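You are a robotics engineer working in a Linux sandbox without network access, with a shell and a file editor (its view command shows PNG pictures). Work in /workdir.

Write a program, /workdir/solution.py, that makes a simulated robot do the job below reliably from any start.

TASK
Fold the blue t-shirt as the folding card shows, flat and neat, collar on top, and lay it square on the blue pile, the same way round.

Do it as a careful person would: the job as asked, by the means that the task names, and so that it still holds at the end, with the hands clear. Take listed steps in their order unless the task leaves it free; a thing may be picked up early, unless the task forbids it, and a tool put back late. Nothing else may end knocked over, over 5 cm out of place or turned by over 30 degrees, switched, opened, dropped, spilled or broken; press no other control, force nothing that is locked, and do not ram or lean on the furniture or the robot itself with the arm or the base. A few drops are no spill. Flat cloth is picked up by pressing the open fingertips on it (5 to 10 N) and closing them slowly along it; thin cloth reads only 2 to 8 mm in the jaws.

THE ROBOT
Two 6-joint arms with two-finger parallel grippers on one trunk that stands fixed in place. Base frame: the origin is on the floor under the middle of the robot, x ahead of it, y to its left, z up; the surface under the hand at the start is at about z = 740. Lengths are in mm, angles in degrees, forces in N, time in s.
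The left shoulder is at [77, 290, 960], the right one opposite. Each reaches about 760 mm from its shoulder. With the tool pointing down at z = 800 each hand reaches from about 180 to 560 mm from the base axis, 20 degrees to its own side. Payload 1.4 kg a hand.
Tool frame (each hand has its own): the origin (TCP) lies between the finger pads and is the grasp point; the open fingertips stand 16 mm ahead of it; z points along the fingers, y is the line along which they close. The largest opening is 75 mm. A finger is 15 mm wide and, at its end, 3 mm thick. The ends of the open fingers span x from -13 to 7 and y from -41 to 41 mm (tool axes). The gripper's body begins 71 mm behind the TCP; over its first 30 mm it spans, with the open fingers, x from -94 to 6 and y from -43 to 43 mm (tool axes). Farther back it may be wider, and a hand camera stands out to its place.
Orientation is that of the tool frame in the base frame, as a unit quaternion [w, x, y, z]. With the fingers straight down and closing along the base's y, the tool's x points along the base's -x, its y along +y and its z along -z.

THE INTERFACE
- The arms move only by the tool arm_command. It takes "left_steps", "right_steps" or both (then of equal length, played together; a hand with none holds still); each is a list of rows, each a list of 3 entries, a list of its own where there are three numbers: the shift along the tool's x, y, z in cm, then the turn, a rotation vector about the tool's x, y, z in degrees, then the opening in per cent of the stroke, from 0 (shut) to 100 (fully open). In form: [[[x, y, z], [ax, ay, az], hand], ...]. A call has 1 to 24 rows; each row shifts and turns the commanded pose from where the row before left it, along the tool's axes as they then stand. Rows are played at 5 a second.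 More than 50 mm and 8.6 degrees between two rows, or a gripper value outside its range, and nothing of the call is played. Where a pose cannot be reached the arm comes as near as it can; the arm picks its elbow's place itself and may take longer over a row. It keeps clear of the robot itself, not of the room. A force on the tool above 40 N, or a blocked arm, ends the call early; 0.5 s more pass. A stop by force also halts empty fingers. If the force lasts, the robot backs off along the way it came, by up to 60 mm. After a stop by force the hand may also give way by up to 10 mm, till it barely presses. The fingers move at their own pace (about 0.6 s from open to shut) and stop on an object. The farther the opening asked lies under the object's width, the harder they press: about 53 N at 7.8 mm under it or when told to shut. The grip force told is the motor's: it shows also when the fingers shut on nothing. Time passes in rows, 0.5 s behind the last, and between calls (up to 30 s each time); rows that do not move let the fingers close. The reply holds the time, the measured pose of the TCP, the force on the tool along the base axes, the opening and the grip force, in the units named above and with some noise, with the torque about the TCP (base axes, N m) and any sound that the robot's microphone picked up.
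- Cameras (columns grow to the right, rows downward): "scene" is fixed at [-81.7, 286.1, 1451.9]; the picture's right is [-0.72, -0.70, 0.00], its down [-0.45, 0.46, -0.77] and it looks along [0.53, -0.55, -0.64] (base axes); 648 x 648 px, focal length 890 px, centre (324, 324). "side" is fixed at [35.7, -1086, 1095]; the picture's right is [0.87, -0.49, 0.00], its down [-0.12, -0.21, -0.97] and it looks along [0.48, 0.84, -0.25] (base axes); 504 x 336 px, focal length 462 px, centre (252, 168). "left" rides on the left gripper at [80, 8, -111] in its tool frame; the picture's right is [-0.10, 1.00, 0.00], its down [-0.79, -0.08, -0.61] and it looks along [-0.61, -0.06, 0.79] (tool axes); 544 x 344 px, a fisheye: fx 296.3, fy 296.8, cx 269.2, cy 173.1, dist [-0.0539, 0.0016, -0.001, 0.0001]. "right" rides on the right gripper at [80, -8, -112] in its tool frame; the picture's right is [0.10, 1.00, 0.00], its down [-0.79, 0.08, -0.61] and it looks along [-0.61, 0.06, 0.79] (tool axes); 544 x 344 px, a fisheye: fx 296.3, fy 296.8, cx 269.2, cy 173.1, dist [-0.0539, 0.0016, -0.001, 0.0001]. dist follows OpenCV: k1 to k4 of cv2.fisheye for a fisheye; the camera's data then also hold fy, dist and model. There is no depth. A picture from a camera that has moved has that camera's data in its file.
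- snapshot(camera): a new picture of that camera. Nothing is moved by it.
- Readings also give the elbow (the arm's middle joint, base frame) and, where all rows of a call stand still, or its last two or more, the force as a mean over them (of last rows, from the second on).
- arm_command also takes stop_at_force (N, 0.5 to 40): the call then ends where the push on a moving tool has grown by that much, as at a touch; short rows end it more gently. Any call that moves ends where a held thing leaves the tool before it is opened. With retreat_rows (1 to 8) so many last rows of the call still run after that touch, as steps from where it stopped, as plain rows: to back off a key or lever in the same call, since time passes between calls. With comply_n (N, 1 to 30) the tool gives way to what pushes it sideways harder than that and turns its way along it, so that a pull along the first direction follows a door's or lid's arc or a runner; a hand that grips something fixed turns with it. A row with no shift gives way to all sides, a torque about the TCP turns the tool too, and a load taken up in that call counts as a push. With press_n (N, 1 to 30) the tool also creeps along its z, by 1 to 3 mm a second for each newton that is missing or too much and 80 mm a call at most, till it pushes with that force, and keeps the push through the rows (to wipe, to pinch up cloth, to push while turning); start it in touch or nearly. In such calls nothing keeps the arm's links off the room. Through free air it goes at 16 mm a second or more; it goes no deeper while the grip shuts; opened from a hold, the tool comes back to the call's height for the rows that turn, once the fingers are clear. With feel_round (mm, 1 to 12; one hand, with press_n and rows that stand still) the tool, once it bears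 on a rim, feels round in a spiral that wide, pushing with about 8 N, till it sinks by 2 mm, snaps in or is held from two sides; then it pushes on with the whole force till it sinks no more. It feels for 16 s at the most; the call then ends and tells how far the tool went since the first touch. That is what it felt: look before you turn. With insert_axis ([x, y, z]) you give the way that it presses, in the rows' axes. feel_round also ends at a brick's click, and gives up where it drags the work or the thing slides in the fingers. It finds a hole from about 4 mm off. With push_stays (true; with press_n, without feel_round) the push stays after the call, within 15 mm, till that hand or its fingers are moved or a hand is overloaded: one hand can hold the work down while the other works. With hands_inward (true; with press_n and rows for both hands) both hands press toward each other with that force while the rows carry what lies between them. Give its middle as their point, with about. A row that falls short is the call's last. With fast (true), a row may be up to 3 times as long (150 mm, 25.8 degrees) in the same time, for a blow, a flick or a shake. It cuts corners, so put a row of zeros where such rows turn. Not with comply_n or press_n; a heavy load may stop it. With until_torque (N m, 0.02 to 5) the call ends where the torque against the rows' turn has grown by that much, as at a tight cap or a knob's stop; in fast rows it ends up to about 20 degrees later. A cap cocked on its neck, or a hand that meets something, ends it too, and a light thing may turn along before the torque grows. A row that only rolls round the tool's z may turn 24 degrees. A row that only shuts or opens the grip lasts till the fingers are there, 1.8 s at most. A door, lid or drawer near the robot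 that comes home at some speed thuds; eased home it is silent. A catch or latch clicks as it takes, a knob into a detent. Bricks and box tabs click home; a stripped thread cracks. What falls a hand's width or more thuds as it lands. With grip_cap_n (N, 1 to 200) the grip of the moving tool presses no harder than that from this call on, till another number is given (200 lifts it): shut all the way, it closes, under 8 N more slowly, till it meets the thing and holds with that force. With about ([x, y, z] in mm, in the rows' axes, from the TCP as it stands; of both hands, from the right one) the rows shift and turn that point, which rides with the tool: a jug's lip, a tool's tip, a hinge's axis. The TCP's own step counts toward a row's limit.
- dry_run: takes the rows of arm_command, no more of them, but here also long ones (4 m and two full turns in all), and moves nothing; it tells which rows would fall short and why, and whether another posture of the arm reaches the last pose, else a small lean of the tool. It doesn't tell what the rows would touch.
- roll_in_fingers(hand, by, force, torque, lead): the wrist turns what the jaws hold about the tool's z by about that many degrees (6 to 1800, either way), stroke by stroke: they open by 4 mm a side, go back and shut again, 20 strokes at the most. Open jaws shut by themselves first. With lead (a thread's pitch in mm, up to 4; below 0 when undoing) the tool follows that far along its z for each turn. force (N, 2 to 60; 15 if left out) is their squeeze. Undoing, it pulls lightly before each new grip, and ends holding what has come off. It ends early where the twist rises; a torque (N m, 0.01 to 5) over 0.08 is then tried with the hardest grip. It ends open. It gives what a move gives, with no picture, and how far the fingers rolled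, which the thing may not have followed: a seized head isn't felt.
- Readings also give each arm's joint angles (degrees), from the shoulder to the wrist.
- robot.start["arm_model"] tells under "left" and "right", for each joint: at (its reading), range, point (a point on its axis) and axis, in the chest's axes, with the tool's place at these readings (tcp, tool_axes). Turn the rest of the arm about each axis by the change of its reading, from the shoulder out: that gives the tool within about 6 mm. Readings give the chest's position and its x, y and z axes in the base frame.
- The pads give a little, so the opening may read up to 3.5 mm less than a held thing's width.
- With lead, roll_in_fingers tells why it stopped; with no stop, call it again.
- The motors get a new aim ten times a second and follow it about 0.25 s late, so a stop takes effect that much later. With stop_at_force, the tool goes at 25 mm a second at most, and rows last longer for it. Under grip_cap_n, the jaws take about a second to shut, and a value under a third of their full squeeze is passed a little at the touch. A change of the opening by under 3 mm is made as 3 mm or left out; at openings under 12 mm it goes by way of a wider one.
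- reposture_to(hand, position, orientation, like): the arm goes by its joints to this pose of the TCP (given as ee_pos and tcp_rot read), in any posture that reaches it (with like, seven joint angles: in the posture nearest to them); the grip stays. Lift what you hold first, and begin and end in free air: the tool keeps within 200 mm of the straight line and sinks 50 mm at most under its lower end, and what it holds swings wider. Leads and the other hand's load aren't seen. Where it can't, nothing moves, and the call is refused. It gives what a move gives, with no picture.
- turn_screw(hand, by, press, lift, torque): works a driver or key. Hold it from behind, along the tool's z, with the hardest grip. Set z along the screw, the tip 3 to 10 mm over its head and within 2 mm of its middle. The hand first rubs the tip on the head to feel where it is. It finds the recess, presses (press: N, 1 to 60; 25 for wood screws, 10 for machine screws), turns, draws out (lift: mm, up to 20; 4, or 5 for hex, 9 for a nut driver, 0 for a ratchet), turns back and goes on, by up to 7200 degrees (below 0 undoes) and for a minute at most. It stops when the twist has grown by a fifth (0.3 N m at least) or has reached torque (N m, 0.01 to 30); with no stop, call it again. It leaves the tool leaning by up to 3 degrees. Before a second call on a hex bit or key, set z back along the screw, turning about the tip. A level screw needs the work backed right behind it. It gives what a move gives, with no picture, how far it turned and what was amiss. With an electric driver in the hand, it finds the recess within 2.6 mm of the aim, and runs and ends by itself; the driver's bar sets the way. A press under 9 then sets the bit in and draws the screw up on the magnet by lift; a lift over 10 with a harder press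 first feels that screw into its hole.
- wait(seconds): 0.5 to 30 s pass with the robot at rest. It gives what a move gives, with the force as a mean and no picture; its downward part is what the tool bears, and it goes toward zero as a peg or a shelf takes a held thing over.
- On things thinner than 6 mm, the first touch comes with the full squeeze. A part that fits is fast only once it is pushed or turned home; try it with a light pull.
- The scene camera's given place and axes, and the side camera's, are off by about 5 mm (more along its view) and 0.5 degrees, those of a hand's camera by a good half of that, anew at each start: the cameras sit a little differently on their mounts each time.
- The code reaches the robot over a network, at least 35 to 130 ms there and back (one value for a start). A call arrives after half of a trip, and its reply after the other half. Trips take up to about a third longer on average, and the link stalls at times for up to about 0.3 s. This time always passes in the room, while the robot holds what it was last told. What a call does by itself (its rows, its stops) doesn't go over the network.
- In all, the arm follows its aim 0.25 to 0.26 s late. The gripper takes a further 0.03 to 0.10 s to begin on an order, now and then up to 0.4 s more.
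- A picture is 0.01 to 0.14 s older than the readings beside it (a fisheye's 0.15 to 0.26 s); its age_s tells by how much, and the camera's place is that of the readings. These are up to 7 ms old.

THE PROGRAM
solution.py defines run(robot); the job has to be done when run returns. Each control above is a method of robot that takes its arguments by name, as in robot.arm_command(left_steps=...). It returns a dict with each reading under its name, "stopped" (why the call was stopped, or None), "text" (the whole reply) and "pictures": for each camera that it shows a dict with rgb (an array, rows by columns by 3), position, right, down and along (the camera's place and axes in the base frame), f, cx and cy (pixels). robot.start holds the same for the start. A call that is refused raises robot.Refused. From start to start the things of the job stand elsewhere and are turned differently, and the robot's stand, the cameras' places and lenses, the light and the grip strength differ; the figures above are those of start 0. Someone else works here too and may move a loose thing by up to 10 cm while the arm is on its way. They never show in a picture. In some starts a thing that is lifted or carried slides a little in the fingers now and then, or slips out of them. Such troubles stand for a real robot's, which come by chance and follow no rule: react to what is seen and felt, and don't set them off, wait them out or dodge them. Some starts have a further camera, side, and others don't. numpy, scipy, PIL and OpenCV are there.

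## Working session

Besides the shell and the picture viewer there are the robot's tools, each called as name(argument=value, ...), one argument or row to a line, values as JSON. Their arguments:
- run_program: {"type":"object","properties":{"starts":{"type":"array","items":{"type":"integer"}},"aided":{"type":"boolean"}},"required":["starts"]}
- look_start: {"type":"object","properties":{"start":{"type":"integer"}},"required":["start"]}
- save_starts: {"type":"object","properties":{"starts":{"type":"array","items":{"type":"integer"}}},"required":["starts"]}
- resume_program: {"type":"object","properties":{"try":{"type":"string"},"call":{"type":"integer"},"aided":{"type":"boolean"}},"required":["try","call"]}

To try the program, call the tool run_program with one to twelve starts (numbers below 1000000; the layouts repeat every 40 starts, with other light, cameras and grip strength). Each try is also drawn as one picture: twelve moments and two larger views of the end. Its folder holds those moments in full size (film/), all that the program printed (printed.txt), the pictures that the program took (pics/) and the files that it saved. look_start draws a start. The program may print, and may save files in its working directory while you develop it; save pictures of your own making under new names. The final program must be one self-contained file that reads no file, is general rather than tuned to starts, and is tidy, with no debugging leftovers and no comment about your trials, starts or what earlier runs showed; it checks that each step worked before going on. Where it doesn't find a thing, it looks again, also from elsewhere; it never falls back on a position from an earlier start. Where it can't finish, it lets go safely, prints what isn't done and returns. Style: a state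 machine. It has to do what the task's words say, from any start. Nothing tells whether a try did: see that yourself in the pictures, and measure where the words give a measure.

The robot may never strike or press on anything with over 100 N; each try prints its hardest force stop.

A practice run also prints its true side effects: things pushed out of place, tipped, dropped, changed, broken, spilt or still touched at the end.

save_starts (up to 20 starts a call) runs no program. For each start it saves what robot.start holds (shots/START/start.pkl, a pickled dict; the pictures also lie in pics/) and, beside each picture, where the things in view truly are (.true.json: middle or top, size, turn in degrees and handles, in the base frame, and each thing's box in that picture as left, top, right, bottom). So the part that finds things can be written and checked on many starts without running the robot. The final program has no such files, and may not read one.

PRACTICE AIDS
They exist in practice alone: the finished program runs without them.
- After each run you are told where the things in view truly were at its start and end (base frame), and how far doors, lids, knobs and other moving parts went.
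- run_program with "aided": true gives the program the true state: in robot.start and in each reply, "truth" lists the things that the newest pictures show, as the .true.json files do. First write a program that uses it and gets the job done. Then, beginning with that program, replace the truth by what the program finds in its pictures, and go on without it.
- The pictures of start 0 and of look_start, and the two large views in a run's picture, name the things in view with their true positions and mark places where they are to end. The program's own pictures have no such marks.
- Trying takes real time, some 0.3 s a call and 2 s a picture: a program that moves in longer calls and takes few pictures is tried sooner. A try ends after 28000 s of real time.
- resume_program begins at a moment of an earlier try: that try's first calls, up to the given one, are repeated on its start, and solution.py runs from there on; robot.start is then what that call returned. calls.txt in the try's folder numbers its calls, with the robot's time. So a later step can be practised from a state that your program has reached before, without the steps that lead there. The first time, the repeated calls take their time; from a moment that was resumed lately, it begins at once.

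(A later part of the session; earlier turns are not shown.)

```bash
cd /workdir; sed -n 301,700p prog/d_job.py; cat tools/mk.sh; cat var/v35.py; cat var/v36.py
```

```text
    def fit_pile(views, guess):
        x = fit_solid(views, lambda x: pile_solid(guess.moved(*x)), (25, 25, 10))[0]
        return Frame(guess(x[0], x[1]), guess.angle + x[2], TABLE + PILE_HEIGHT)

    @staticmethod
    def front_edge(wood):
        """A frame on the table's front edge, with u pointing onto the table."""
        wood = cv2.morphologyEx(wood.astype(np.uint8), cv2.MORPH_OPEN, np.ones((3, 3))) > 0
        columns = np.nonzero(wood.any(0))[0]
        fronts = MAP_CELLS[wood.argmax(0)[columns], columns]
        best = None, -1
        for angle in np.arange(-25, 25.1, 0.5):
            depth = fronts @ toward(angle)[:2]
            support = np.sum(depth < depth.min() + 7)
            if support > best[1]:
                best = Frame(toward(angle) * (depth.min() + 3), angle), support
        return best[0]

    def inspect_shirt(self):
        """See where the shirt lies and which of its sides are in."""
        attempt = self.attempt("fold the sides in", 14)
        views = self.eyes.overview(self.shirt.origin[0], self.shirt(200, 0)[1] + 40 * (attempt % 3 - 1) * (attempt > 4))
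        top = TopMap(views)
        top.cloth &= ~TopMap.covered(self.pile.place(folded_outline()), 40)
        nearby = norm(MAP_CELLS - self.shirt.origin[:2]) < 140
        angles = self.shirt.angle + np.arange(-18, 19, 3)
        matches = {sides: top.search(shirt_outline(sides), angles, nearby) for sides in ((), (1,), (-1,), (1, -1))}
        self.folded = max(matches, key=lambda sides: matches[sides][1])
        guess, score = matches[self.folded]
        if score < 0.45:
            return self.inspect_shirt
        x = fit_solid(views, lambda x: shirt_solid(guess.moved(*x[:3]), self.folded, 92 + x[3:5], 92 + x[5:7]),
                      (20, 15, 4, 10, 10, 10, 10), trust=2)[0]
        self.shirt, self.widths = guess.moved(*x[:3]), {1: 92 + x[3:5], -1: 92 + x[5:7]}
        self.stray = self.stray_point(top)
        if self.stray is not None:
            return self.tuck_in
        if len(self.folded) < 2:
            return self.fold_side
        self.done("fold the sides in")
        return self.make_room if self.hem_room() < 0 else self.fold_hem

    def stray_point(self, top):
        """u, v of the cloth that sticks out farthest from a folded side, if any does."""
        cloth = cv2.morphologyEx(top.cloth.astype(np.uint8), cv2.MORPH_OPEN, np.ones((3, 3)))
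        patch = cv2.connectedComponents(cloth)[1]
        under_strip = TopMap.covered(self.shirt.place(shirt_outline((1, -1))))
        points = self.shirt.local(MAP_CELLS[patch == np.bincount(patch[under_strip & (cloth > 0)]).argmax()])
        points = points[np.isin(np.sign(points[:, 1]), self.folded) & (abs(points[:, 1]) < 280)
                        & (abs(points[:, 0] - SHIRT_LENGTH / 2) < SHIRT_LENGTH / 2 + 40)]
        out = points[abs(points[:, 1]) > mix(103, 118, points[:, 0] / SHIRT_LENGTH)]
        if len(out) < 6:
            return None
        tips = out[abs(out[:, 1]) > abs(out[:, 1]).max() - 8]
        return tips[norm(tips - np.median(tips, 0)).argmin()]

    # ---- Folding

    @staticmethod
    def reach(shirt, u, v):
        """How far the arm that has farther to go must reach for the point u, v of its own side."""
        return max(norm((shirt(u, side * v) - SHOULDER[HAND_ON[side]])[:2]) for side in (1, -1))

    def strain(self, shirt):
        """By how much folding the sleeves would overstretch an arm, with the shirt in this place."""
        return max(self.reach(shirt, CUFF[0], 235) - 565, self.reach(shirt, CUFF[0], -60) - 655)

    def draw_near(self):
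        """Slide the spread shirt over the free table, if it lies too far off to be folded well."""
        shirt, outline = self.shirt, shirt_outline()
        if self.strain(shirt) < 18:
            return self.fold_side
        blocked = ~(self.free | TopMap.covered(shirt.place(outline), 35))

        def cost(goal):
            return max(self.strain(goal), -5) + norm(goal.origin - shirt.origin) / 8 + abs(goal.angle - shirt.angle) / 2

        def fits(goal):
            border = goal.place(outline)
            return (self.table_edge.local(border)[:, 0].min() > 5 and border[:, 0].min() > 170
                    and np.sum(TopMap.covered(border, 35) & blocked) < 12)

        goals = [Frame(shirt.origin + (dx, dy, 0), shirt.angle + angle)
                 for dx in range(-100, 1, 10) for dy in range(-100, 101, 10) for angle in range(-12, 13, 4)]
        goal = next(filter(fits, sorted(goals, key=cost)), shirt)
        if cost(goal) > cost(shirt) - 8:
            return self.fold_side
        self.hands.push(shirt, goal, self.leading_spots(shirt, goal), ONE_LAYER, 4.5, 60, 10)
        self.shirt = goal
        return self.inspect_shirt

    @staticmethod
    def leading_spots(shirt, goal):
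        """Where the hands press so as to pull the shirt, never push it: on its hem, or on the side that leads."""
        back, aside = shirt.local(goal(SHIRT_LENGTH / 2, 0)) - (SHIRT_LENGTH / 2, 0)
        lead = int(np.sign(aside)) if abs(aside) > 1.5 * abs(back) else 0
        spots = {}
        for hand, side in SIDE.items():
            v = 130 * (lead or side)
            u = 30 + max(0, NEAREST + 8 - min(shirt(30, v)[0], goal(30, v)[0]))
            spots[hand] = (325, 200 * side, 0) if side == lead else (u, v, -60 * side)
        return spots

    def fold_side(self):
        """Take a sleeve by its cuff and lay it over; the side of the shirt follows it."""
        side = 1 if -1 in self.folded else -1
        hand, shirt = HAND_ON[side], self.shirt
        retries = self.attempt("fold the %s sleeve in" % hand, 4)
        grip = Grip(shirt(CUFF[0], side * CUFF[1]), -side * shirt.v, 22 + 3 * retries, 34,
                    (shirt.angle + 15 * side, 0, 0), [shirt.place(HALF_SHIRT[at:at + 2] * [1, side]) for at in (3, 5)])
        off = self.hands.pinch({hand: grip}, ONE_LAYER, retries / 2, (2, 1, 8))
        if off:
            tip = self.across_crease(self.arms.way[hand].tip - off[hand], side) + off[hand]
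            goal = Way(np.r_[tip[:2], TABLE + 10], (shirt.angle - 15 * side, 0, 0), 0)
            self.hands.lay_over({hand: goal}, SLEEVE_ARCH, FLAP_RELEASE, bow=-SLEEVE_BOW * shirt.u)
        return self.inspect_shirt

    def across_crease(self, point, side):
        start, end = (self.shirt(u, side * v) for u, v in CREASE[side])
        across = np.cross(UP, unit(end - start))
        return point - 2 * across * dot(point - start, across)

    def tuck_in(self):
        """Lay a corner that stayed out over onto the strip."""
        retries = self.attempt("tuck in what sticks out", 4)
        (u, v), shirt = self.stray, self.shirt
        side = int(np.sign(v))
        hand = HAND_ON[side]
        grip = Grip(shirt(np.clip(u, 14, 400), v), -side * shirt.v, 30, 36, (shirt.angle, 0, 0))
        held = self.hands.pinch({hand: grip}, ONE_LAYER._replace(loose=8, follow=0.5), retries / 2, (2, 1, 8))
        if held:
            goal = Way(self.across_crease(self.arms.way[hand].tip, side) + 10 * UP, grip.angles, 0)
            self.hands.lay_over({hand: goal}, Arch(0.8, 0.0, 9), FLAP_RELEASE)
        return self.inspect_shirt

    def hem_room(self):
        """How much nearer to the trunk the hem could lie and still be pinched."""
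        return min(self.shirt(HEM_DEPTH - HEM_OPENING / 2, v)[0] for v in (-70, 70)) - NEAREST

    def make_room(self):
        """Slide the strip away from the trunk, by its far end."""
        self.attempt("make room at the hem", 3)
        goal = self.shirt.moved(18 - self.hem_room(), 0)
        self.hands.push(self.shirt, goal, {hand: (345, 62 * SIDE[hand], -90 * SIDE[hand]) for hand in HANDS},
                        TWO_LAYERS._replace(loose=25), 4.5, 60, 8, 30)
        self.shirt = goal
        return self.inspect_shirt

    def fold_hem(self):
        """Take the hem's corners with both hands and lay them at the collar."""
        retries = self.attempt("fold the hem up", 5)
        shirt, left, right = self.shirt, self.widths[1], self.widths[-1]
        middle, apart = (left - right) / 2, np.clip((left[0] + right[0]) / 2 - 24, 50, 80)
        tilt = 30 + 0.6 * max(66 - apart, 0)
        grips = {}
        for side in (1, -1):
            width = self.widths[side][0]
            borders = np.array([[(0, 20), (0, width - 8)], [(12, width), (70, width)]]) * [1, side]
            grips[HAND_ON[side]] = Grip(shirt(0, middle[0] + side * apart), shirt.u, HEM_DEPTH, HEM_OPENING,
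                                        (shirt.angle - 90 * side, tilt, 0), shirt.place(borders))
        if not self.hands.pinch(grips, TWO_LAYERS, retries * 0.8):
            return self.inspect_shirt
        apart = norm(self.arms.way["left"].tip - self.arms.way["right"].tip) / 2
        pull = min(1.1 * (self.reach(shirt, HEM_END - HEM_DEPTH, apart) - 575), self.hem_room() + 8)
        if pull > 12:
            ways = {hand: self.arms.way[hand]._replace(force=NO_FORCE) for hand in HANDS}
            self.arms.move({hand: [way._replace(tip=way.tip + 12 * UP - pull * share * shirt.u)
                                   for share in np.linspace(0, 1, 7)] for hand, way in ways.items()}, (2, 3, 1))
            shirt = self.shirt = shirt.moved(-pull, 0)
        goals = {HAND_ON[side]: Way(shirt(HEM_END - HEM_DEPTH, middle[1] + side * apart, HEM_HEIGHT),
                                    (shirt.angle - 90 * side, tilt, 15 * side), 0) for side in (1, -1)}
        if not self.hands.lay_over(goals, Arch(0.75, 0.0, 16), HEM_RELEASE, (2, 3, 1)):
            return self.inspect_shirt
        self.bundle = shirt.moved(SHIRT_LENGTH - FOLDED_SIZE[0] / 2, middle.mean())
        return self.inspect_bundle

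    # ---- Turning the bundle round and laying it on the pile

    def inspect_bundle(self):
        """Measure the folded shirt, and see whether it lies ready to be taken by its fold."""
        attempt = self.attempt("turn the folded shirt round", 12)
        views = self.eyes.overview(self.bundle.origin[0] - 150, self.bundle.origin[1] + 30 * (attempt > 5), 190)
        top = TopMap(views, TABLE + 12)
        top.cloth &= ~TopMap.covered(self.pile.place(folded_outline()), 20)
        guess, score = top.search(folded_outline(self.size), self.bundle.angle + np.arange(-40, 41, 4),
                                  norm(MAP_CELLS - self.bundle.origin[:2]) < 140)
        if score < 0.45:
            return self.inspect_bundle
        x = fit_solid(views, lambda x: bundle_solid(guess.moved(*x[:3]), self.size + x[3:]), (20, 20, 10, 20, 15, 15))[0]
        self.bundle, self.size = guess.moved(*x[:3]), self.size + x[3:]
        self.done("fold the hem up")
        self.stage = self.turning_place()
        if abs(wrap(self.bundle.angle - 180)) < 14 and norm(self.bundle.origin - self.stage) < 45:
            return self.find_pile
        return self.turn_bundle

    def turning_place(self):
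        """A place between the arms with room to turn the folded shirt."""
        radius = norm(self.size[:2]) / 2
        places = MAP_CELLS[::2, ::2].reshape(-1, 2)
        places = places[norm(places - (400, -20)) < 200]
        room = np.minimum(signed_distance(self.pile.place(folded_outline()), places) - 30,
                          self.table_edge.local(places)[:, 0] - 10)
        cost = norm(places - (400, -20)) + 5 * np.maximum(radius - room, 0)
        return np.r_[places[cost.argmin()], TABLE]

    def turn_bundle(self):
        """Slide the folded shirt to that place, or turn it there, under a flat-pressed open hand."""
        bundle = self.bundle
        hand = min(HANDS, key=lambda hand: norm(bundle.origin - SHOULDER[hand]))
        far = norm(bundle.origin - self.stage) > 60
        angle = 0 if far else np.clip(wrap(180 - bundle.angle) * 1.05, -100, 100)
        outward = heading(self.stage - SHOULDER[hand])
        self.bundle = Frame(self.stage, bundle.angle + angle)
        self.hands.push(bundle, self.bundle, {hand: (0, 0, outward - angle / 2 - bundle.angle)},
                        BUNDLE, 5 if far else 8, OPEN, max(10, int(abs(angle) / 6)))
        self.bundle = Frame(self.stage, bundle.angle + 0.85 * angle)
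        return self.inspect_bundle

    def pile_views(self):
        """The pile as the fixed camera sees it, and from two places above it."""
        hand = HAND_ON[int(np.sign(self.pile.origin[1]))]
        views = [self.eyes.view("scene")]
        for v in (-55 * SIDE[hand], 55 * SIDE[hand]):
            tip = self.pile(-90, v, 185)
            tip[0] = max(tip[0], 240)
            self.hands.approach({hand: Way(tip, (self.pile.angle / 2, 0, 0), OPEN)})
            views.append(self.eyes.view(hand))
        return views

    def find_pile(self):
        """Measure the pile from near by."""
        self.attempt("find the pile", 6)
        views = self.pile_views()
        top = TopMap(views, TABLE + PILE_HEIGHT / 2)
        top.cloth &= ~TopMap.covered(self.bundle.place(folded_outline(self.size)), 20)
        guess, score = top.search(folded_outline(), self.pile.angle + np.arange(-24, 25, 4),
                                  norm(MAP_CELLS - self.pile.origin[:2]) < 160)
        if score < 0.45:
            return self.find_pile
        expected, self.pile = self.pile, self.fit_pile(views, guess)
        self.marks = self.pile_marks(views)
        return self.find_pile if norm(self.pile.origin - expected.origin) > 45 else self.pick_up

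    def pile_marks(self, views):
        """u, v of the print on the pile, for each camera that sees it."""
        found = {view.camera: find_print(view, self.pile, 0) for view in views}
        return {camera: place[:2] for camera, place in found.items() if place is not None}

    def pick_up(self):
        """Take the folded shirt by the corners of its fold and lift it till it hangs."""
        retries = self.attempt("pick up the folded shirt", 5)
        bundle, fold, width = self.bundle, -self.size[0] / 2, self.size[1] / 2
        borders = np.array([[(fold, 15), (fold, width - 22)], [(fold + 25, width), (fold + 80, width)]])
        grips = {hand: Grip(bundle(fold, -side * (width - FOLD_INSET)), bundle.u, FOLD_DEPTH, FOLD_OPENING,
                            (wrap(bundle.angle + 180) - 90 * side, TILT_AT_PINCH[HANDS.index(hand)], 0),
                            bundle.place(borders * [1, -side])) for hand, side in SIDE.items()}
        if not self.hands.pinch(grips, ALL_LAYERS, retries * 0.5):
            return self.inspect_bundle
        hold = self.hold = Hold(self.arms, collar=bundle(-fold, 0))
        onward = toward(hold.angle + 180)
        poses = [(hold.middle + 90 * (1 - np.cos(share * np.pi / 2)) * onward + 310 * share * UP,
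                  hold.angle, mix(onward, -UP, share), TILT_AT_PINCH) for share in shares(9)]
        return self.carry_to_pile if self.take_through(poses) else self.put_down

    def take_through(self, poses):
        self.hold.pose = poses[-1]
        return self.hands.carry(self.hold.paths(poses), CARRY_WEIGHTS)

    def put_down(self):
        """A hand has lost the folded shirt: bring it back to where it was taken."""
        self.hands.put_back(self.hold.starts)
        return self.inspect_bundle

    def landing(self):
        """Where the shirt is laid: on the pile's own frame, or nearer if the arms don't reach its far end."""
        for short in range(0, 140, 7):
            frame = self.pile.moved(-short, -np.sign(self.pile.origin[1]) * min(0.35 * short, 25))
            paths = self.hold.paths([(frame(*FAR_END, self.size[0]), frame.angle, -UP, TILT_HANGING)])
            if all(self.arms.reachable(hand, way.tip, way.angles, CARRY_WEIGHTS)[1] < 11
                   for hand, (way,) in paths.items()):
                break
        return frame

    def carry_to_pile(self):
        """Bring the hanging shirt over the pile's far end, and see that the pile is still in its place."""
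        self.attempt("reach the pile", 4)
        frame = self.top = self.landing()
        place, angle, _, tilts = self.hold.pose
        above = frame(*FAR_END, self.size[0] + 22)
        poses = [(mix(place, above, ease(share)), mix(angle, frame.angle, ease(share)), -UP,
                  mix(tilts, TILT_HANGING, share)) for share in shares(16)]
        if not self.take_through(poses):
            return self.put_down
        marks = self.pile_marks([self.eyes.view(camera) for camera in self.marks])
        moves = [marks[camera] - mark for camera, mark in self.marks.items() if camera in marks]
        if len(moves) > 1 and min(norm(move) for move in moves) > 20 and norm(moves[0] - moves[1]) < 30:
            self.pile = self.pile.moved(*moves[0])
            return self.carry_to_pile
        return self.lay_on_pile

    def lay_on_pile(self):
        """Let the collar down on the pile's far end and draw the fold back to its near end: print up."""
        frame, length = self.top, self.size[0]
        nearest = (NEAREST - 36 + self.hold.apart * abs(frame.u[1]) - frame.origin[0]) / frame.u[0]
        poses = [(frame(*FAR_END, length), frame.angle, -UP, TILT_HANGING)]
        for share in np.r_[0, shares(18)]:
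            back, up = mix((share, 1 - share), toward(90 - 90 * share)[:2], 0.4)
            u, v = mix(FAR_END, NEAR_END, back)
            poses.append((frame(max(u, nearest), v, mix(20, length - DIP, up)), frame.angle,
                          mix(-UP, frame.u, share), mix(TILT_HANGING, TILT_AT_END, share)))
        self.take_through(poses)
        self.hands.release({hand: [(self.arms.way[hand].tip - back * frame.u + out * side * frame.v + up * UP, gap)
                                   for back, out, up, gap in FOLD_RELEASE] for hand, side in SIDE.items()},
                           CARRY_WEIGHTS)
        return self.square_up if norm(frame.origin - self.pile.origin) > 40 else self.inspect_pile

    def inspect_pile(self):
        """See by its print, and by what overhangs at the shoulders, whether the shirt lies square on the pile."""
        self.attempt("lay the shirt square on the pile", 7)
        self.hands.approach({})
        views = self.pile_views()[1:]
        found = [place for place in (find_print(view, self.pile, PRINT_HEIGHT) for view in views) if place is not None]
        if not found:
            return self.inspect_pile
        u, v, angle = np.mean(found, 0)
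        short, aside = max(PRINT_PLACE - u, 0), 0.7 * (v + 100 * np.radians(angle))
        left, right, near = overhangs(views, self.pile)
        if np.isfinite(left - right):
            aside = 0.65 * (left - right) + np.clip(aside / 2, -5, 5)
        if near > 8:
            short = (short + near - 4) / 2
        self.top = self.pile.moved(-short, aside / 2, np.degrees(aside / self.size[0]))
        miss = max(short, abs(aside))
        if miss > SQUARE and self.tries["square up"] < 4:
            return self.square_up
        if miss < 20:
            self.done("lay the shirt on the pile")
        return None

    def square_up(self):
        """Slide the shirt into line under an open hand pressed on its chest."""
        self.attempt("square up", 4)
        top, pile = self.top, self.pile
        spot = 20 if pile.local(top.origin)[0] < -12 else 38
        way = pile(spot, 0) - top(spot, 0)
        goal = Frame(pile.origin + 5 * unit(way), pile.angle, pile.origin[2])    # the cloth springs back a little
        self.hands.push(top, goal, {HAND_ON[int(np.sign(pile.origin[1]))]: (spot, 0, 0)}, BUNDLE, SQUARE_FORCE, OPEN,
                        max(8, int(norm(way) / 7)))
        return self.inspect_pile


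def run(robot):
    job = Job(robot)
    state = job.survey
    try:
        while state:
            state = state()
    except (GiveUp, robot.Refused) as reason:
        print("Stopping:", reason)
        job.hands.let_go()
    job.arms.travel({hand: job.arms.parked(hand) for hand in HANDS})
    print("Not done: " + "; ".join(job.left_to_do) if job.left_to_do else "The shirt is folded and on the pile.")
#!/bin/bash
# mk.sh [variant file]: dev build;  mk.sh final: the plain program
cd /workdir; if [ "$1" = final ]; then cat prog/[a-d]_*.py > solution.py; else cat prog/[a-d]_*.py prog/z_dev.py $1 > solution.py; fi; python3 -m py_compile solution.py
def variant(): log('VARIANT',0)
STOP='fold_hem tuck_in'
def variant(): log('VARIANT',0)
```

```bash
cd /workdir; cat prog/c_eyes.py; cat prog/z_dev.py; cat tools/t47.py
```

```text
# --------------------------------------------------------------------------
# Seeing: outlines of blue cloth against the wooden top
# --------------------------------------------------------------------------

# Half of the spread shirt: u from the hem, v from its middle.
HALF_SHIRT = np.array([(0, 166.5), (265, 167), (251, 206), (254, 211), (341, 256), (348, 253), (378, 208),
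                       (402, 167), (418, 125), (428, 96), (437, 70), (451, 54), (440, 32), (435, 0)], float)
SHIRT_LENGTH = 451.0
FOLDED_SIZE = np.array([218.0, 172.0, 183.0])    # length, width at the fold, width at the shoulders
PILE_HEIGHT = 63.0
PRINT_HEIGHT = 20.0                              # of a folded shirt's top over what it lies on
# Corners of a hull round one finger, in tool axes, y counted from its pad.
FINGER_HULL = np.array([(10, -2, 19), (10, 6, 19), (-16, -2, 19), (-16, 6, 19),
                        (0, -2, -45), (-95, -2, -45), (-15, 27, -45), (-50, 50, -40)], float)

MAP_STEP = 4.0
MAP_CELLS = np.stack(np.meshgrid(np.arange(100, 960, MAP_STEP), np.arange(-760, 760, MAP_STEP), indexing="ij"), -1)


def shirt_outline(folded=(), left=(92, 92), right=(92, 92)):
    """The shirt with the named sides folded in, to these half widths at hem and shoulder."""
    halves = []
    for side, (hem, shoulder) in ((1, left), (-1, right)):
        half = np.vstack([(0, hem), (428, shoulder), HALF_SHIRT[-3:]]) if side in folded else HALF_SHIRT
        halves.append(half * [1, side])
    return np.vstack([halves[0], halves[1][-2::-1]])


def shirt_solid(frame, folded=(), left=(92, 92), right=(92, 92)):
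    """Level sections through the shirt; a folded side is a round loop."""
    sections = [(frame.place(shirt_outline(folded, np.subtract(left, 3), np.subtract(right, 3))), TABLE + height)
                for height in (1, 5)]
    for side in folded:
        hem, shoulder = left if side > 0 else right
        for inset, height in ((0, 10), (4, 18)):
            flap = np.array([(2, 40), (2, hem - inset), (420, shoulder - inset), (420, 40)]) * [1, side]
            sections.append((frame.place(flap), TABLE + height))
    return sections


def folded_outline(size=FOLDED_SIZE, inset=0.0):
    """A folded shirt about its middle."""
    end, fold, shoulder = np.asarray(size) / 2 - inset
    half = np.array([(-end, fold - 20), (8 - end, fold - 4), (22 - end, fold), (end - 24, shoulder),
                     (end - 16, shoulder - 3), (end, 51), (end - 9, 27), (end - 11, 0)])
    return np.vstack([half, half[-2::-1] * [1, -1]])


def bundle_solid(frame, size):
    return [(frame.place(folded_outline(size, inset)), frame.origin[2] + height)
            for inset, height in ((2, 4), (0, 13), (7, 25))]


def pile_solid(frame):
    return [(frame.place(folded_outline(FOLDED_SIZE, 1)), TABLE + height) for height in (7, PILE_HEIGHT - 6)]


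class View:
    """A picture: where its camera stands, and which of its pixels are cloth or wood."""

    def __init__(self, camera, picture, pivot, pivot_axes, levers=np.zeros((6, 0)), fingers=()):
        self.camera, self.lens, self.pivot, self.pivot_axes = camera, picture, pivot, pivot_axes
        self.levers = np.c_[levers, np.eye(6)]
        self.origin = np.array(picture["position"], float)
        self.axes = np.array([picture["right"], picture["down"], picture["along"]], float)
        image = cv2.GaussianBlur(picture["rgb"].astype(np.float32), (0, 0), 0.8) + 4
        red, green, blue = cv2.split(image)
        hue = np.log(blue / red)
        self.cloth = ((hue > 0.2) & (blue > 22)).astype(np.uint8)
        self.wood = ((hue < -0.55) & (red > 1.08 * green)).astype(np.uint8)
        self.white = ((hue > -0.45) & (red > 1.9 * np.median(np.r_[red[self.cloth > 0], 60]))).astype(np.uint8)
        self.shown = np.ones_like(self.cloth)
        for finger in fingers:
            hull = cv2.convexHull(np.round(self.pixels(pivot + finger @ pivot_axes.T)).astype(np.int32))
            for mask in (self.cloth, self.wood, self.white, self.shown):
                cv2.fillConvexPoly(mask, hull, 0)
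        self.rim = self.directions(self.rim_pixels(blue - red))

    def rim_pixels(self, blueness):
        """Where cloth borders on wood, to a fraction of a pixel."""
        def level(mask):
            core = cv2.erode(mask, np.ones((3, 3))).astype(np.float32)
            return cv2.blur(blueness * core, (11, 11)) / (cv2.blur(core, (11, 11)) + 1e-6)

        border = (cv2.dilate(self.cloth, np.ones((7, 7))) & cv2.dilate(self.wood, np.ones((7, 7)))) > 0
        excess = blueness - (level(self.cloth) + level(self.wood)) / 2
        here, found = excess[:-1, :-1], []
        for there, step in ((excess[1:, :-1], (0, 1)), (excess[:-1, 1:], (1, 0))):
            row, column = np.nonzero((here * there < 0) & border[:-1, :-1] & (abs(here - there) > 3))
            found.append(np.c_[column, row] + np.outer(here[row, column] / (here - there)[row, column], step))
        return np.vstack(found)

    def intrinsics(self):
        lens = self.lens
        return np.array([lens["f"], lens.get("fy", lens["f"])]), np.array([lens["cx"], lens["cy"]])

    def distortion(self, angle):
        return 1 + np.polyval(np.r_[self.lens["dist"][::-1], 0], angle ** 2)

    def directions(self, pixels):
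        """Lines of sight through pixels, in the camera's axes."""
        focal, centre = self.intrinsics()
        flat = (pixels - centre) / focal
        if self.lens.get("model") != "fisheye":
            return unit(np.c_[flat, np.ones(len(flat))])
        angle = radius = norm(flat)
        for _ in range(6):
            angle = radius / self.distortion(angle)
        return np.c_[unit(flat) * np.sin(angle)[:, None], np.cos(angle)]

    def pixels(self, points):
        local = (points - self.origin) @ self.axes.T
        angle = np.minimum(np.arctan2(norm(local[..., :2]), local[..., 2]), 1.4)
        radius = angle * self.distortion(angle) if self.lens.get("model") == "fisheye" else np.tan(angle)
        focal, centre = self.intrinsics()
        return (centre + focal * unit(local[..., :2]) * radius[..., None]).astype(np.float32)

    def sample(self, mask, cells, level):
        """A mask's values at the places x, y on a level; zero outside the picture."""
        pixels = self.pixels(np.dstack([cells, np.full(cells.shape[:2], level)]))
        return cv2.remap(mask, pixels[..., 0], pixels[..., 1], cv2.INTER_NEAREST) > 0

    def corrected(self, error):
        """Origin and axes after an error: joint offsets, if any, then a turn about the pivot and a shift."""
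        error = self.levers[:, -len(error):] @ error
        spin = turn(self.pivot_axes @ error[:3])
        return self.pivot + spin @ (self.origin - self.pivot) + self.pivot_axes @ error[3:], self.axes @ spin.T

    def correct(self, error):
        self.origin, self.axes = self.corrected(error)

    def on_level(self, directions, level, error=np.zeros(6)):
        """Where lines of sight meet a level."""
        origin, axes = self.corrected(error)
        rays = directions @ axes
        return origin[:2] + rays[:, :2] * ((level - origin[2]) / np.minimum(rays[:, 2], -1e-3))[:, None]


class TopMap:
    """What the views show on a level, seen from above.  Wood in any one view is bare table."""

    def __init__(self, views, level=TABLE + 3):
        self.wood = np.any([view.sample(view.wood, MAP_CELLS, level) for view in views], 0)
        self.cloth = np.any([view.sample(view.cloth, MAP_CELLS, level) for view in views], 0) & ~self.wood

    @staticmethod
    def covered(polygon, margin=0.0):
        """The cells under a polygon and within a margin of it."""
        mask = np.zeros(MAP_CELLS.shape[:2], np.uint8)
        cv2.fillPoly(mask, [np.round((polygon - MAP_CELLS[0, 0])[:, ::-1] / MAP_STEP).astype(np.int32)], 1)
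        return cv2.distanceTransform(1 - mask, cv2.DIST_L2, 5) * MAP_STEP <= margin

    def search(self, outline, angles, allowed):
        """The frame in which an outline best covers cloth with wood around it, and how well (up to 1)."""
        evidence = self.cloth.astype(np.float32) - self.wood
        size = int((norm(outline).max() + 45) / MAP_STEP)
        cells = np.stack(np.meshgrid(*[np.arange(-size, size + 1) * MAP_STEP] * 2, indexing="ij"), -1)
        best = None, -np.inf
        for angle in angles:
            mask = np.zeros(cells.shape[:2], np.uint8)
            corners = Frame((0, 0), angle).place(outline)[:, ::-1] / MAP_STEP + size
            cv2.fillPoly(mask, [np.round(corners).astype(np.int32)], 1)
            ring = (cv2.distanceTransform(1 - mask, cv2.DIST_L2, 5) * MAP_STEP <= 40) & (mask == 0)
            kernel = (mask / mask.sum() - ring / ring.sum()).astype(np.float32) / 2
            score = np.where(allowed, cv2.filter2D(evidence, -1, kernel, borderType=cv2.BORDER_CONSTANT), -1)
            cell = np.unravel_index(score.argmax(), score.shape)
            if score[cell] > best[1]:
                best = Frame(MAP_CELLS[cell], angle), score[cell]
        return best


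def find_print(view, pile, height):
    """u, v and turn of the print on the pile's top shirt, at this height over it; None if there is none."""
    steps = np.arange(-120.0, 121.0, 1.5)
    cells = pile.place(np.stack(np.meshgrid(steps, steps), -1))
    cloth, white, shown = (view.sample(mask, cells, pile.origin[2] + height)
                           for mask in (view.cloth, view.white, view.shown))
    shirt = cv2.morphologyEx(np.uint8(cloth & ~white), cv2.MORPH_CLOSE, np.ones((15, 15)))
    printed = white & (cv2.erode(shirt | ~shown, np.ones((7, 7))) > 0)
    if printed.sum() < 250:
        return None
    patch = cv2.connectedComponents(cv2.dilate(np.uint8(printed), np.ones((11, 11))))[1]
    points = cells[printed & (patch == np.bincount(patch[printed]).argmax())]

    def line_contrast(angle):
        counts = np.bincount((pile.moved(0, 0, angle).local(points)[:, 0] / 3 + 60).astype(int))
        return np.sum(np.diff(counts) ** 2) + np.sum(counts ** 2)

    frame = pile.moved(0, 0, max(range(-25, 26), key=line_contrast))
    middle = frame(*np.percentile(frame.local(points), (1, 99), 0).mean(0))
    return np.r_[pile.local(middle), frame.angle - pile.angle]


def overhangs(views, pile):
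    """How far cloth stands out over the pile's left and right shoulder and its near end; nan where not seen."""
    views = sorted(views, key=lambda view: -pile.local(view.origin)[1])
    left, right = (pile.local(view.on_level(view.rim, pile.origin[2] - 6)) for view in (views[0], views[-1]))
    found = []
    for out, along, first, last, edge in ((left[:, 1], left[:, 0], 35, 92, 92), (-right[:, 1], right[:, 0], 35, 92, 92),
                                          (*(np.vstack([left, right]) * (-1, 1)).T, -40, 40, 117)):
        beyond = out[(along > first) & (along < last) & (abs(out - edge - 20) < 55)] - edge
        found.append(np.percentile(beyond, 80) if len(beyond) > 5 else np.nan)
    return found


STEADY_VIEW = {"hand": (0.7, 0.7, 0.7, 2.5, 2.5, 2), "fixed": (0.15, 0.15, 0.15, 1.5, 1.5, 1.5)}
UNKNOWN_VIEW = {"hand": (0.7, 0.5, 0.5, 1.4, 1.6, 3.2, 0.3, 0.3, 0.3, 2.5, 2.5, 2.5), "fixed": (0.4, 0.4, 0.4, 4, 4, 4)}
USUAL_HAND_ERROR = (0, 0.4, 0, 0.25, 0, 0, 0, -0.65, 0, 2.8, 0, -6)    # from the sag of arm and camera


def fit_solid(views, model, spread, view_spread=STEADY_VIEW, gates=(32, 18, 10), trust=1.3):
    """Fit a solid to the rims in the views.

    model(x) gives the solid's sections as (polygon, level); x starts at zero and is expected within
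    spread.  Each camera may be off by view_spread; trust (per mm) weighs a view's misses against that.
    Gives x and the cameras' errors.
    """
    cameras = sorted({view.camera for view in views})
    spreads = [spread] + [view_spread["hand" if name in HANDS else "fixed"] for name in cameras]
    scale = np.concatenate(spreads)

    def errors(x):
        return dict(zip(cameras, np.split(x, np.cumsum(list(map(len, spreads))))[1:]))

    def misses(x, rims):
        sections, error = model(x[:len(spread)]), errors(x)
        return [np.min([signed_distance(polygon, view.on_level(rim, level, error[view.camera]))
                        for polygon, level in sections], 0) for view, rim in zip(views, rims)]

    x = np.zeros(len(scale))
    near = [view.rim[abs(miss) < 2 * gates[0]] for view, miss in zip(views, misses(x, [v.rim for v in views]))]
    near = [rim[::len(rim) // 160 + 1] for rim in near]
    for gate in gates:
        rims = [rim[abs(miss) < gate] for rim, miss in zip(near, misses(x, near))]

        def residuals(x):
            return np.concatenate([3 * trust * soften(miss / 3) / np.sqrt(max(len(miss), 60))
                                   for miss in misses(x, rims)] + [x / scale])

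        x = least_squares(residuals, x, x_scale=scale, max_nfev=12).x
    return x[:len(spread)], errors(x)


def soften(residual):
    """Residuals whose squares grow only linearly far out, so that stray points count less."""
    return residual / (1 + residual ** 2) ** 0.25


class Eyes:
    """Takes pictures and keeps what is known of the cameras' errors."""

    def __init__(self, robot, arms):
        self.robot, self.arms = robot, arms
        self.error = {**{hand: np.array(USUAL_HAND_ERROR, float) for hand in HANDS}, "scene": np.zeros(6)}

    def view(self, camera):
        picture = self.robot.snapshot(camera=camera)["pictures"][camera]
        if camera in HANDS:
            finger = FINGER_HULL + (0, self.arms.gap(camera) / 2, 0)
            view = View(camera, picture, *self.arms.read(camera), self.arms.levers(camera),
                        (finger, finger * [1, -1, 1]))
        else:
            view = View(camera, picture, np.array(picture["position"], float), np.eye(3))
        view.correct(self.error[camera])
        return view

    def learn(self, views, errors):
        """Keep the errors found; the arms allow for their joints' offsets from now on."""
        for view in views:
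            view.correct(errors[view.camera])
        for camera, error in errors.items():
            self.error[camera] = self.error[camera] + error
            if camera in HANDS:
                self.arms.offsets[camera] = self.error[camera][:6]

    def side_views(self, middle):
        """Pictures from both hands, turned to look at a place from its left and its right."""
        x, y = np.clip(middle[0] - 40, 340, 420), np.clip(middle[1], -120, 120)
        self.arms.travel({hand: Way(np.array([x, y + 260 * SIDE[hand], TABLE + 170]), (-90 * SIDE[hand], 22, 0), OPEN)
                          for hand in HANDS})
        self.arms.move({hand: [self.arms.way[hand]] * 2 for hand in HANDS})
        return [self.view(hand) for hand in HANDS]

    def overview(self, near_edge, middle, height=200.0):
        """Pictures from both hands, held over the near edge of something, and of the scene."""
        x, y = np.clip(near_edge + 20, 240, 470), np.clip(middle, -120, 120)
        self.arms.travel({hand: Way(np.array([x, y + 135 * SIDE[hand], TABLE + height]), (0, 0, 0), OPEN)
                          for hand in HANDS})
        return [self.view(camera) for camera in self.error]




# ======================= development wrapper =======================
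import os, sys, pickle, time, traceback
np.set_printoptions(precision=1, suppress=True, linewidth=220)
LOG=open('log.txt','a') if 'runs' in os.getcwd() else sys.stdout
def log(*a): print(re.sub(r' +',' ',' '.join(str(x) for x in a).replace('. ',' ').replace('.]',']')).replace('[ ','['),file=LOG,flush=True)
START=int(re.findall(r'start(\d+)',os.getcwd())[-1]); SAVE='runs' in os.getcwd()
class Spy:
    def __init__(s,robot): s.robot=robot; s.start=robot.start; s.Refused=robot.Refused; s.n=0; s.tag='first'; s.truth={}; s.see(robot.start); s.t0=time.time(); s.time=0
    def see(s,r):
        for t in r.get('truth') or []:
            if 'neck' in t: s.truth['shirt']=t
            elif 'folded' in t['name']: s.truth[int(round((t['centre'][2]-750)/21))]=t
    def arm_command(s,**k):
        r=s.robot.arm_command(**k); s.n+=1; s.time=r['time_s']; return r
    def snapshot(s,camera,tag=None):
        r=s.robot.snapshot(camera=camera); s.n+=1; s.see(r)
        if SAVE: pickle.dump(dict(r['pictures'][camera],truth=dict(s.truth)),open('p_%s_%s_%03d.pkl'%(tag or s.tag,camera,s.n),'wb'))
        return r
def cloth_in(F,tag):
    t=SPY.truth.get('shirt')
    if not t: return
    f=lambda p:np.r_[F.local(np.array(p,float)),p[2]-F.origin[2]].round().astype(int).tolist()
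    log('  T',tag,'own',[f(p) for p in t['own_corners']],'neck',f(t['neck']),'corners',[f(p)[:2] for p in t['corners']],'top',round(t['top_z']-F.origin[2]))
def true_pile():
    t=SPY.truth.get(2); return t and Frame(t['centre'],t['yaw']+90,802)
_play=Arms.play
def play(s,aims):
    who=[f.name for f in traceback.extract_stack()[:-1] if f.name not in('move','<lambda>','play','<dictcomp>','carry','take','take_through')][-1]; hands=list(aims[0]); ok=_play(s,aims); r=s.reading
    o=' #%d %s t%.0f'%(SPY.n,who,r['time_s'])
    for h in hands:
        w=s.way[h]; f=s.felt(h); o+=' | %s %s A%s e%s r%s F%s g%.1f'%(h[0],w.tip.round(),np.round(w.angles),(f.tip-w.tip).round(),(f.angles-w.angles).round(),np.round(r[h+'_ft_force']),s.gap(h))
    log(o,'' if ok else 'CUT'); return ok
Arms.play=play
_cmd=Spy.arm_command
def cmd(s,**k):
    r=_cmd(s,**k)
    for l in r['text'].split('\n'):
        if 'out of reach' in l or l.startswith('stopped'): log('  !',l[:200])
    return r
Spy.arm_command=cmd
_shift=Hands.edge_shift
def shift(s,hand,*a):
    tag=SPY.tag; SPY.tag='hover'; v=_shift(s,hand,*a); SPY.tag=tag; log('  shift',hand,v); return v
Hands.edge_shift=shift
_search=TopMap.search
def search(s,*a):
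    f,sc=_search(s,*a); log('  search',f.origin[:2],round(f.angle),'%.2f'%sc); return f,sc
TopMap.search=search
def hanging(s,tag):
    SPY.snapshot('scene',tag); P=true_pile()
    if P: cloth_in(P,tag); log('  tips',[np.r_[P.local(s.arms.felt(h).tip),s.arms.felt(h).tip[2]-802].round() for h in HANDS])
_take=Job.take_through
def take(s,poses):
    ok=_take(s,poses)
    if SPY.tag=='lay_on_pile': hanging(s,'lay'); log('  landing',s.pile.local(s.top.origin))
    if SPY.tag=='carry_to_pile': hanging(s,'hang')
    return ok
Job.take_through=take
def report(job,name):
    if name=='survey': log('  errors',*job.eyes.error.values(),'edge',job.table_edge and (job.table_edge.origin[:2],job.table_edge.angle),'strain',job.shirt and round(job.strain(job.shirt)))
    if name in('survey','inspect_shirt') and job.shirt: log('  shirt',job.shirt.origin[:2],round(job.shirt.angle,1),job.folded,job.widths,getattr(job,'stray',None)); cloth_in(job.shirt,name)
    if name=='inspect_bundle': log('  bundle',job.bundle.origin[:2],round(job.bundle.angle,1),job.size); cloth_in(job.bundle,name)
    P=true_pile()
    if name in('survey','find_pile') and job.pile: log('  pile',job.pile.origin[:2],round(job.pile.angle,1),'ERR',P and (P.local(job.pile.origin),round(job.pile.angle-P.angle,1)))
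    if name=='inspect_pile' and job.top: log('  print',job.pile.local(job.top.origin).round(),round(job.top.angle-job.pile.angle,1),'neck',job.pile.local(job.top(110,0)).round(),'over',*OVER[-1:])
    if name=='inspect_pile' and P: cloth_in(P,'FINAL'); log('  piles',[(SPY.truth[k]['centre'],SPY.truth[k]['yaw']) for k in(2,1,0) if k in SPY.truth])
OVER=[]; _over=overhangs
def overhangs(*a):
    r=_over(*a); OVER.append(np.round(r)); return r
RESUME=None; STOP=None
def variant(): pass
def run(robot):
    global SPY
    SPY=Spy(robot); job=Job(SPY); name='survey'; variant()
    if RESUME:
        run_,call=RESUME[START]; d=pickle.load(open('/workdir/runs/%s_start%d/s_%03d.pkl'%(run_,START,call),'rb')); SPY.n=call; SPY.truth=d['truth']; name=d['name']
        for o,k in((job,'job'),(job.arms,'arms'),(job.eyes,'eyes')): o.__dict__.update(restore(d[k]))
    try:
        while name:
            if SAVE: pickle.dump(dict(name=name,truth=SPY.truth,job=store(job,'arms','eyes','hands','hold'),arms=store(job.arms,'robot'),eyes=store(job.eyes,'robot','arms')),open('s_%03d.pkl'%SPY.n,'wb'))
            SPY.tag=name; log('==',name,'call',SPY.n,'t%.0f real%.0f'%(SPY.time,time.time()-SPY.t0)); nxt=getattr(job,name)(); report(job,name)
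            name=nxt and nxt.__name__
            if STOP and name in STOP.split(): break
    except (GiveUp,robot.Refused) as reason: log('GIVEUP',reason); job.hands.let_go()
    except Exception: log('CRASH',traceback.format_exc())
    job.arms.travel({hand:job.arms.parked(hand) for hand in HANDS}); log('END t%.0f real%.0f'%(SPY.time,time.time()-SPY.t0),job.left_to_do)
    for c in('scene','side'):
        if c in robot.start['pictures']: SPY.snapshot(c,'end')
def store(o,*skip):
    f=lambda v:('Frame',v.origin,v.angle) if isinstance(v,Frame) else ('Way',tuple(v)) if isinstance(v,Way) else {k:f(x) for k,x in v.items()} if type(v) is dict else v
    return {k:f(v) for k,v in o.__dict__.items() if k not in skip}
def restore(v):
    if type(v) is dict: return {k:restore(x) for k,x in v.items()}
    if type(v) is tuple and len(v) and isinstance(v[0],str): return Frame(v[1],v[2],v[1][2]) if v[0]=='Frame' else Way(*v[1]) if v[0]=='Way' else v
    return v
_pinch=Hands.pinch
def pinch(s,grips,stuff,*a):
    _let=s.let_go
    def shots():
        if len(grips)>1:
            for h in grips: SPY.snapshot(h,'held')
    s.let_go=lambda *a:(shots(),_let(*a))
    try: r=_pinch(s,grips,stuff,*a)
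    finally: del s.let_go
    if r: shots()
    return r
Hands.pinch=pinch
import sys; sys.path.insert(0,'/workdir/tools'); from dv import *
seen={}
for d in sorted(glob.glob(f'/workdir/runs/{sys.argv[1]}_start*')):
    run,s=d.split('/')[-1].split('_start'); st=states(run,s)
    i=[k for k,x in enumerate(st) if x[1]['name']=='draw_near']
    if not i: continue
    i=i[0]; a=restore(st[i][1]['job'])['shirt']; b=restore(st[i+1][1]['job'])['shirt']
    j=Job.__new__(Job)
    if st[i+1][1]['name']=='inspect_shirt':
        c=restore(st[i+2][1]['job'])['shirt']; L=open(d+'/log.txt').read(); top=re.findall(r'T inspect_shirt.*top (\d+)',L)[0]
        print(int(s)%40,run,a.origin[:2].round(),round(a.angle),'strain',round(j.strain(a)),'goal',a.local(b.origin).round(),round(b.angle-a.angle),round(j.strain(b)),'got',a.local(c.origin).round(),round(c.angle-a.angle),round(j.strain(c)),'top',top,'tuck' if 'tuck_in' in L or re.search(r'\]\)\} \[',L) else '')
```

```bash
cd /workdir; python3 tools/t47.py 036; for s in 241 273 353; do echo == $s; grep -n -A12 "== draw_near" runs/036_start$s/log.txt | cut -c1-230 | head -14; done
```

```text
1 036 [333. 159.] 1 strain 148 goal [-62. -99.] -8 15 got [-21. -63.] -17 79 top 17 
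15 036 [235. 167.] -5 strain 58 goal [-35. -54.] 0 -5 got [ -8. -13.] -8 10 top 8 
26 036 [203. 112.] 6 strain 37 goal [-15. -49.] 0 -6 got [-15. -50.] -1 -8 top 8 
31 036 [294. 121.] 1 strain 94 goal [-52. -79.] 0 4 got [-55. -81.] 0 0 top 8 
33 036 [212. 120.] 11 strain 63 goal [-33. -14.] -12 -9 got [-30. -11.] -12 -6 top 8 
15 036 [234. 170.] -6 strain 59 goal [-26. -43.] -4 -5 got [-32. -39.] -4 -8 top 7 
26 036 [202. 116.] 6 strain 37 goal [-15. -49.] 0 -6 got [-12. -41.] -1 -3 top 22 
33 036 [209. 118.] 12 strain 61 goal [-28. -35.] -8 -5 got [-33. -36.] -8 -10 top 8 
15 036 [235. 161.] -5 strain 57 goal [ -9. -11.] -12 -5 got [-21. -12.] -7 5 top 8 
33 036 [211. 122.] 11 strain 65 goal [-37. -33.] -8 -9 got [-43. -35.] -8 -14 top 8 
== 241
12:== draw_near call 8 t11 real70
13- #9 travel t24 | r [662 -34 812] A[5 44 3] e[3 2 5] r[0 0 1] F[-7 -3 1] g60.2 | l [366 30 812] A[-60 16 2] e[-6 3 -3] r[0 -2 -1] F[3 -2 -0] g60.2 
14- #10 push t26 | r [662 -34 747] A[4 43 4] e[4 4 8] r[-0 1 1] F[-0 0 1] g60.2 | l [366 30 747] A[-60 15 0] e[-2 0 -0] r[1 -0 -0] F[-0 0 1] g60.2 
15- #11 bear t28 | r [662 -34 738] A[4 43 4] e[8 4 15] r[-0 2 1] F[-7 -4 6] g59.8 | l [366 30 738] A[-60 15 0] e[-2 -1 3] r[1 0 -0] F[-3 2 5] g60.2 
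16- #12 bear t31 | r [662 -34 738] A[4 43 4] e[10 5 16] r[-0 3 1] F[-3 -1 3] g60.2 | l [366 30 738] A[-60 15 0] e[-2 -1 3] r[1 0 -0] F[-1 2 6] g60.2 
17- #13 push t36 | r [572 -178 738] A[-6 12 -0] e[12 -5 9] r[-0 3 -1] F[2 2 5] g60.2 | l [288 -73 738] A[-67 0 0] e[-8 -13 5] r[1 2 -2] F[-2 6 1] g60.2 
18- #14 push t36 | r [572 -178 738] A[-6 12 -0] e[-2 -7 9] r[0 1 -1] F[8 2 3] g60.2 | l [288 -73 738] A[-67 0 0] e[-6 -9 3] r[1 2 -2] F[2 -6 3] g59.8 
19- #15 let_go t38 | r [572 -178 808] A[-6 15 0] e[-10 0 -2] r[1 0 -1] F[5 2 -0] g60.2 | l [288 -73 808] A[-67 2 0] e[5 10 1] r[1 0 0] F[-0 -1 -0] g60.2 
20-== inspect_shirt call 15 t38 real257
21- #16 travel t42 | r [293 -99 939] A[0 0 0] e[1 -0 -1] r[-0 0 -0] F[4 2 1] g73.0 | l [293 171 939] A[0 0 0] e[-0 1 1] r[0 -0 1] F[3 -2 -0] g73.9 
22- search [312 96] -16 0.93
23- search [312 96] -16 0.67
24- search [312 96] -16 0.70
== 273
12:== draw_near call 8 t9 real28
13- #9 travel t19 | r [570 -13 812] A[11 27 3] e[-1 -1 0] r[-0 -0 1] F[-8 -6 0] g60.1 | l [300 5 812] A[-48 14 -0] e[-1 4 -2] r[0 -1 1] F[3 -4 -0] g60.1 
14- #10 push t20 | r [570 -13 747] A[13 26 0] e[-2 -2 -1] r[0 -0 -0] F[-6 -3 2] g60.1 | l [300 5 747] A[-48 5 -0] e[-1 -0 -1] r[1 -0 -0] F[-1 1 2] g60.1 
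15- #11 bear t22 | r [570 -13 738] A[11 26 0] e[3 2 7] r[0 1 0] F[-8 -5 5] g60.1 | l [300 5 738] A[-48 5 -0] e[0 -2 3] r[1 0 -0] F[-2 1 6] g60.1 
16- #12 bear t24 | r [570 -13 738] A[11 26 0] e[4 2 8] r[-1 1 0] F[4 1 4] g60.1 | l [300 5 738] A[-48 5 -0] e[0 -2 3] r[1 0 -0] F[-1 0 6] g60.1 
17- #13 push t28 | r [504 -104 738] A[-1 3 0] e[-5 -9 4] r[-1 -1 -2] F[8 2 2] g60.1 | l [244 -31 738] A[-61 0 0] e[-9 -5 5] r[-1 0 -2] F[-0 2 2] g60.1 
18- #14 push t28 | r [504 -104 738] A[-1 3 0] e[-0 -5 11] r[-1 -1 -2] F[-9 -3 1] g60.1 | l [244 -31 738] A[-61 0 0] e[-6 -3 4] r[-1 0 -2] F[-2 2 4] g60.1 
19- #15 let_go t30 | r [504 -104 808] A[-1 4 1] e[9 4 -3] r[-1 0 -1] F[5 2 -0] g60.1 | l [244 -31 808] A[-61 0 0] e[9 -3 3] r[-1 2 -1] F[0 0 1] g60.1 
20-== inspect_shirt call 15 t30 real198
21- #16 travel t33 | r [240 -37 939] A[0 0 0] e[-1 0 -1] r[-1 -0 -0] F[3 3 0] g74.9 | l [240 233 939] A[0 0 0] e[-4 3 -1] r[-0 -0 1] F[1 -2 -1] g74.9 
22- search [184 108] -1 0.85
23- search [184 108] -1 0.61
24- search [184 104] -1 0.62
== 353
12:== draw_near call 8 t10 real65
13- #9 travel t22 | r [569 -10 812] A[11 27 3] e[3 1 1] r[0 0 0] F[-7 -5 -0] g60.0 | l [291 6 812] A[-50 8 8] e[-7 1 -5] r[-0 -1 -1] F[3 -3 -1] g61.0 
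14- #10 push t23 | r [569 -10 747] A[11 26 2] e[2 -0 4] r[-1 0 1] F[-5 -3 1] g60.0 | l [291 6 747] A[-49 4 0] e[-1 4 -1] r[-0 -0 1] F[-1 0 2] g61.0 
15- #11 bear t25 | r [569 -10 738] A[11 26 2] e[2 0 6] r[-1 0 0] F[0 -0 5] g60.0 | l [291 6 738] A[-49 3 0] e[-1 0 3] r[-1 -0 -0] F[-2 3 6] g61.0 
16- #12 bear t28 | r [569 -10 738] A[11 26 2] e[2 1 6] r[-1 0 -0] F[-2 -1 4] g60.0 | l [291 6 738] A[-49 3 0] e[-1 -0 4] r[-1 -0 -0] F[-2 3 3] g60.8 
17- #13 push t32 | r [517 -98 738] A[3 5 2] e[-6 -14 2] r[-0 -2 -2] F[-6 -3 2] g60.0 | l [244 -44 738] A[-58 0 0] e[-6 -7 5] r[0 1 -2] F[-1 4 3] g58.1 
18- #14 push t34 | r [517 -98 738] A[3 5 2] e[-1 -7 2] r[-1 -3 -2] F[-6 -4 3] g60.0 | l [244 -44 738] A[-58 0 0] e[-3 -6 5] r[-0 1 -2] F[1 -2 5] g58.0 
19- #15 let_go t36 | r [517 -98 808] A[3 8 2] e[6 9 2] r[-1 -0 -0] F[1 1 -0] g60.0 | l [244 -44 808] A[-55 0 -4] e[5 7 2] r[1 0 -0] F[0 -0 -1] g61.0 
20-== inspect_shirt call 15 t36 real271
21- #16 travel t38 | r [240 -41 939] A[0 0 0] e[-1 4 2] r[-0 -0 0] F[4 4 1] g73.0 | l [240 229 939] A[0 0 0] e[1 0 0] r[-0 0 0] F[2 -1 0] g73.0 
22- search [176 80] 3 0.85
23- search [176 84] 3 0.62
24- search [176 80] 3 0.60
```

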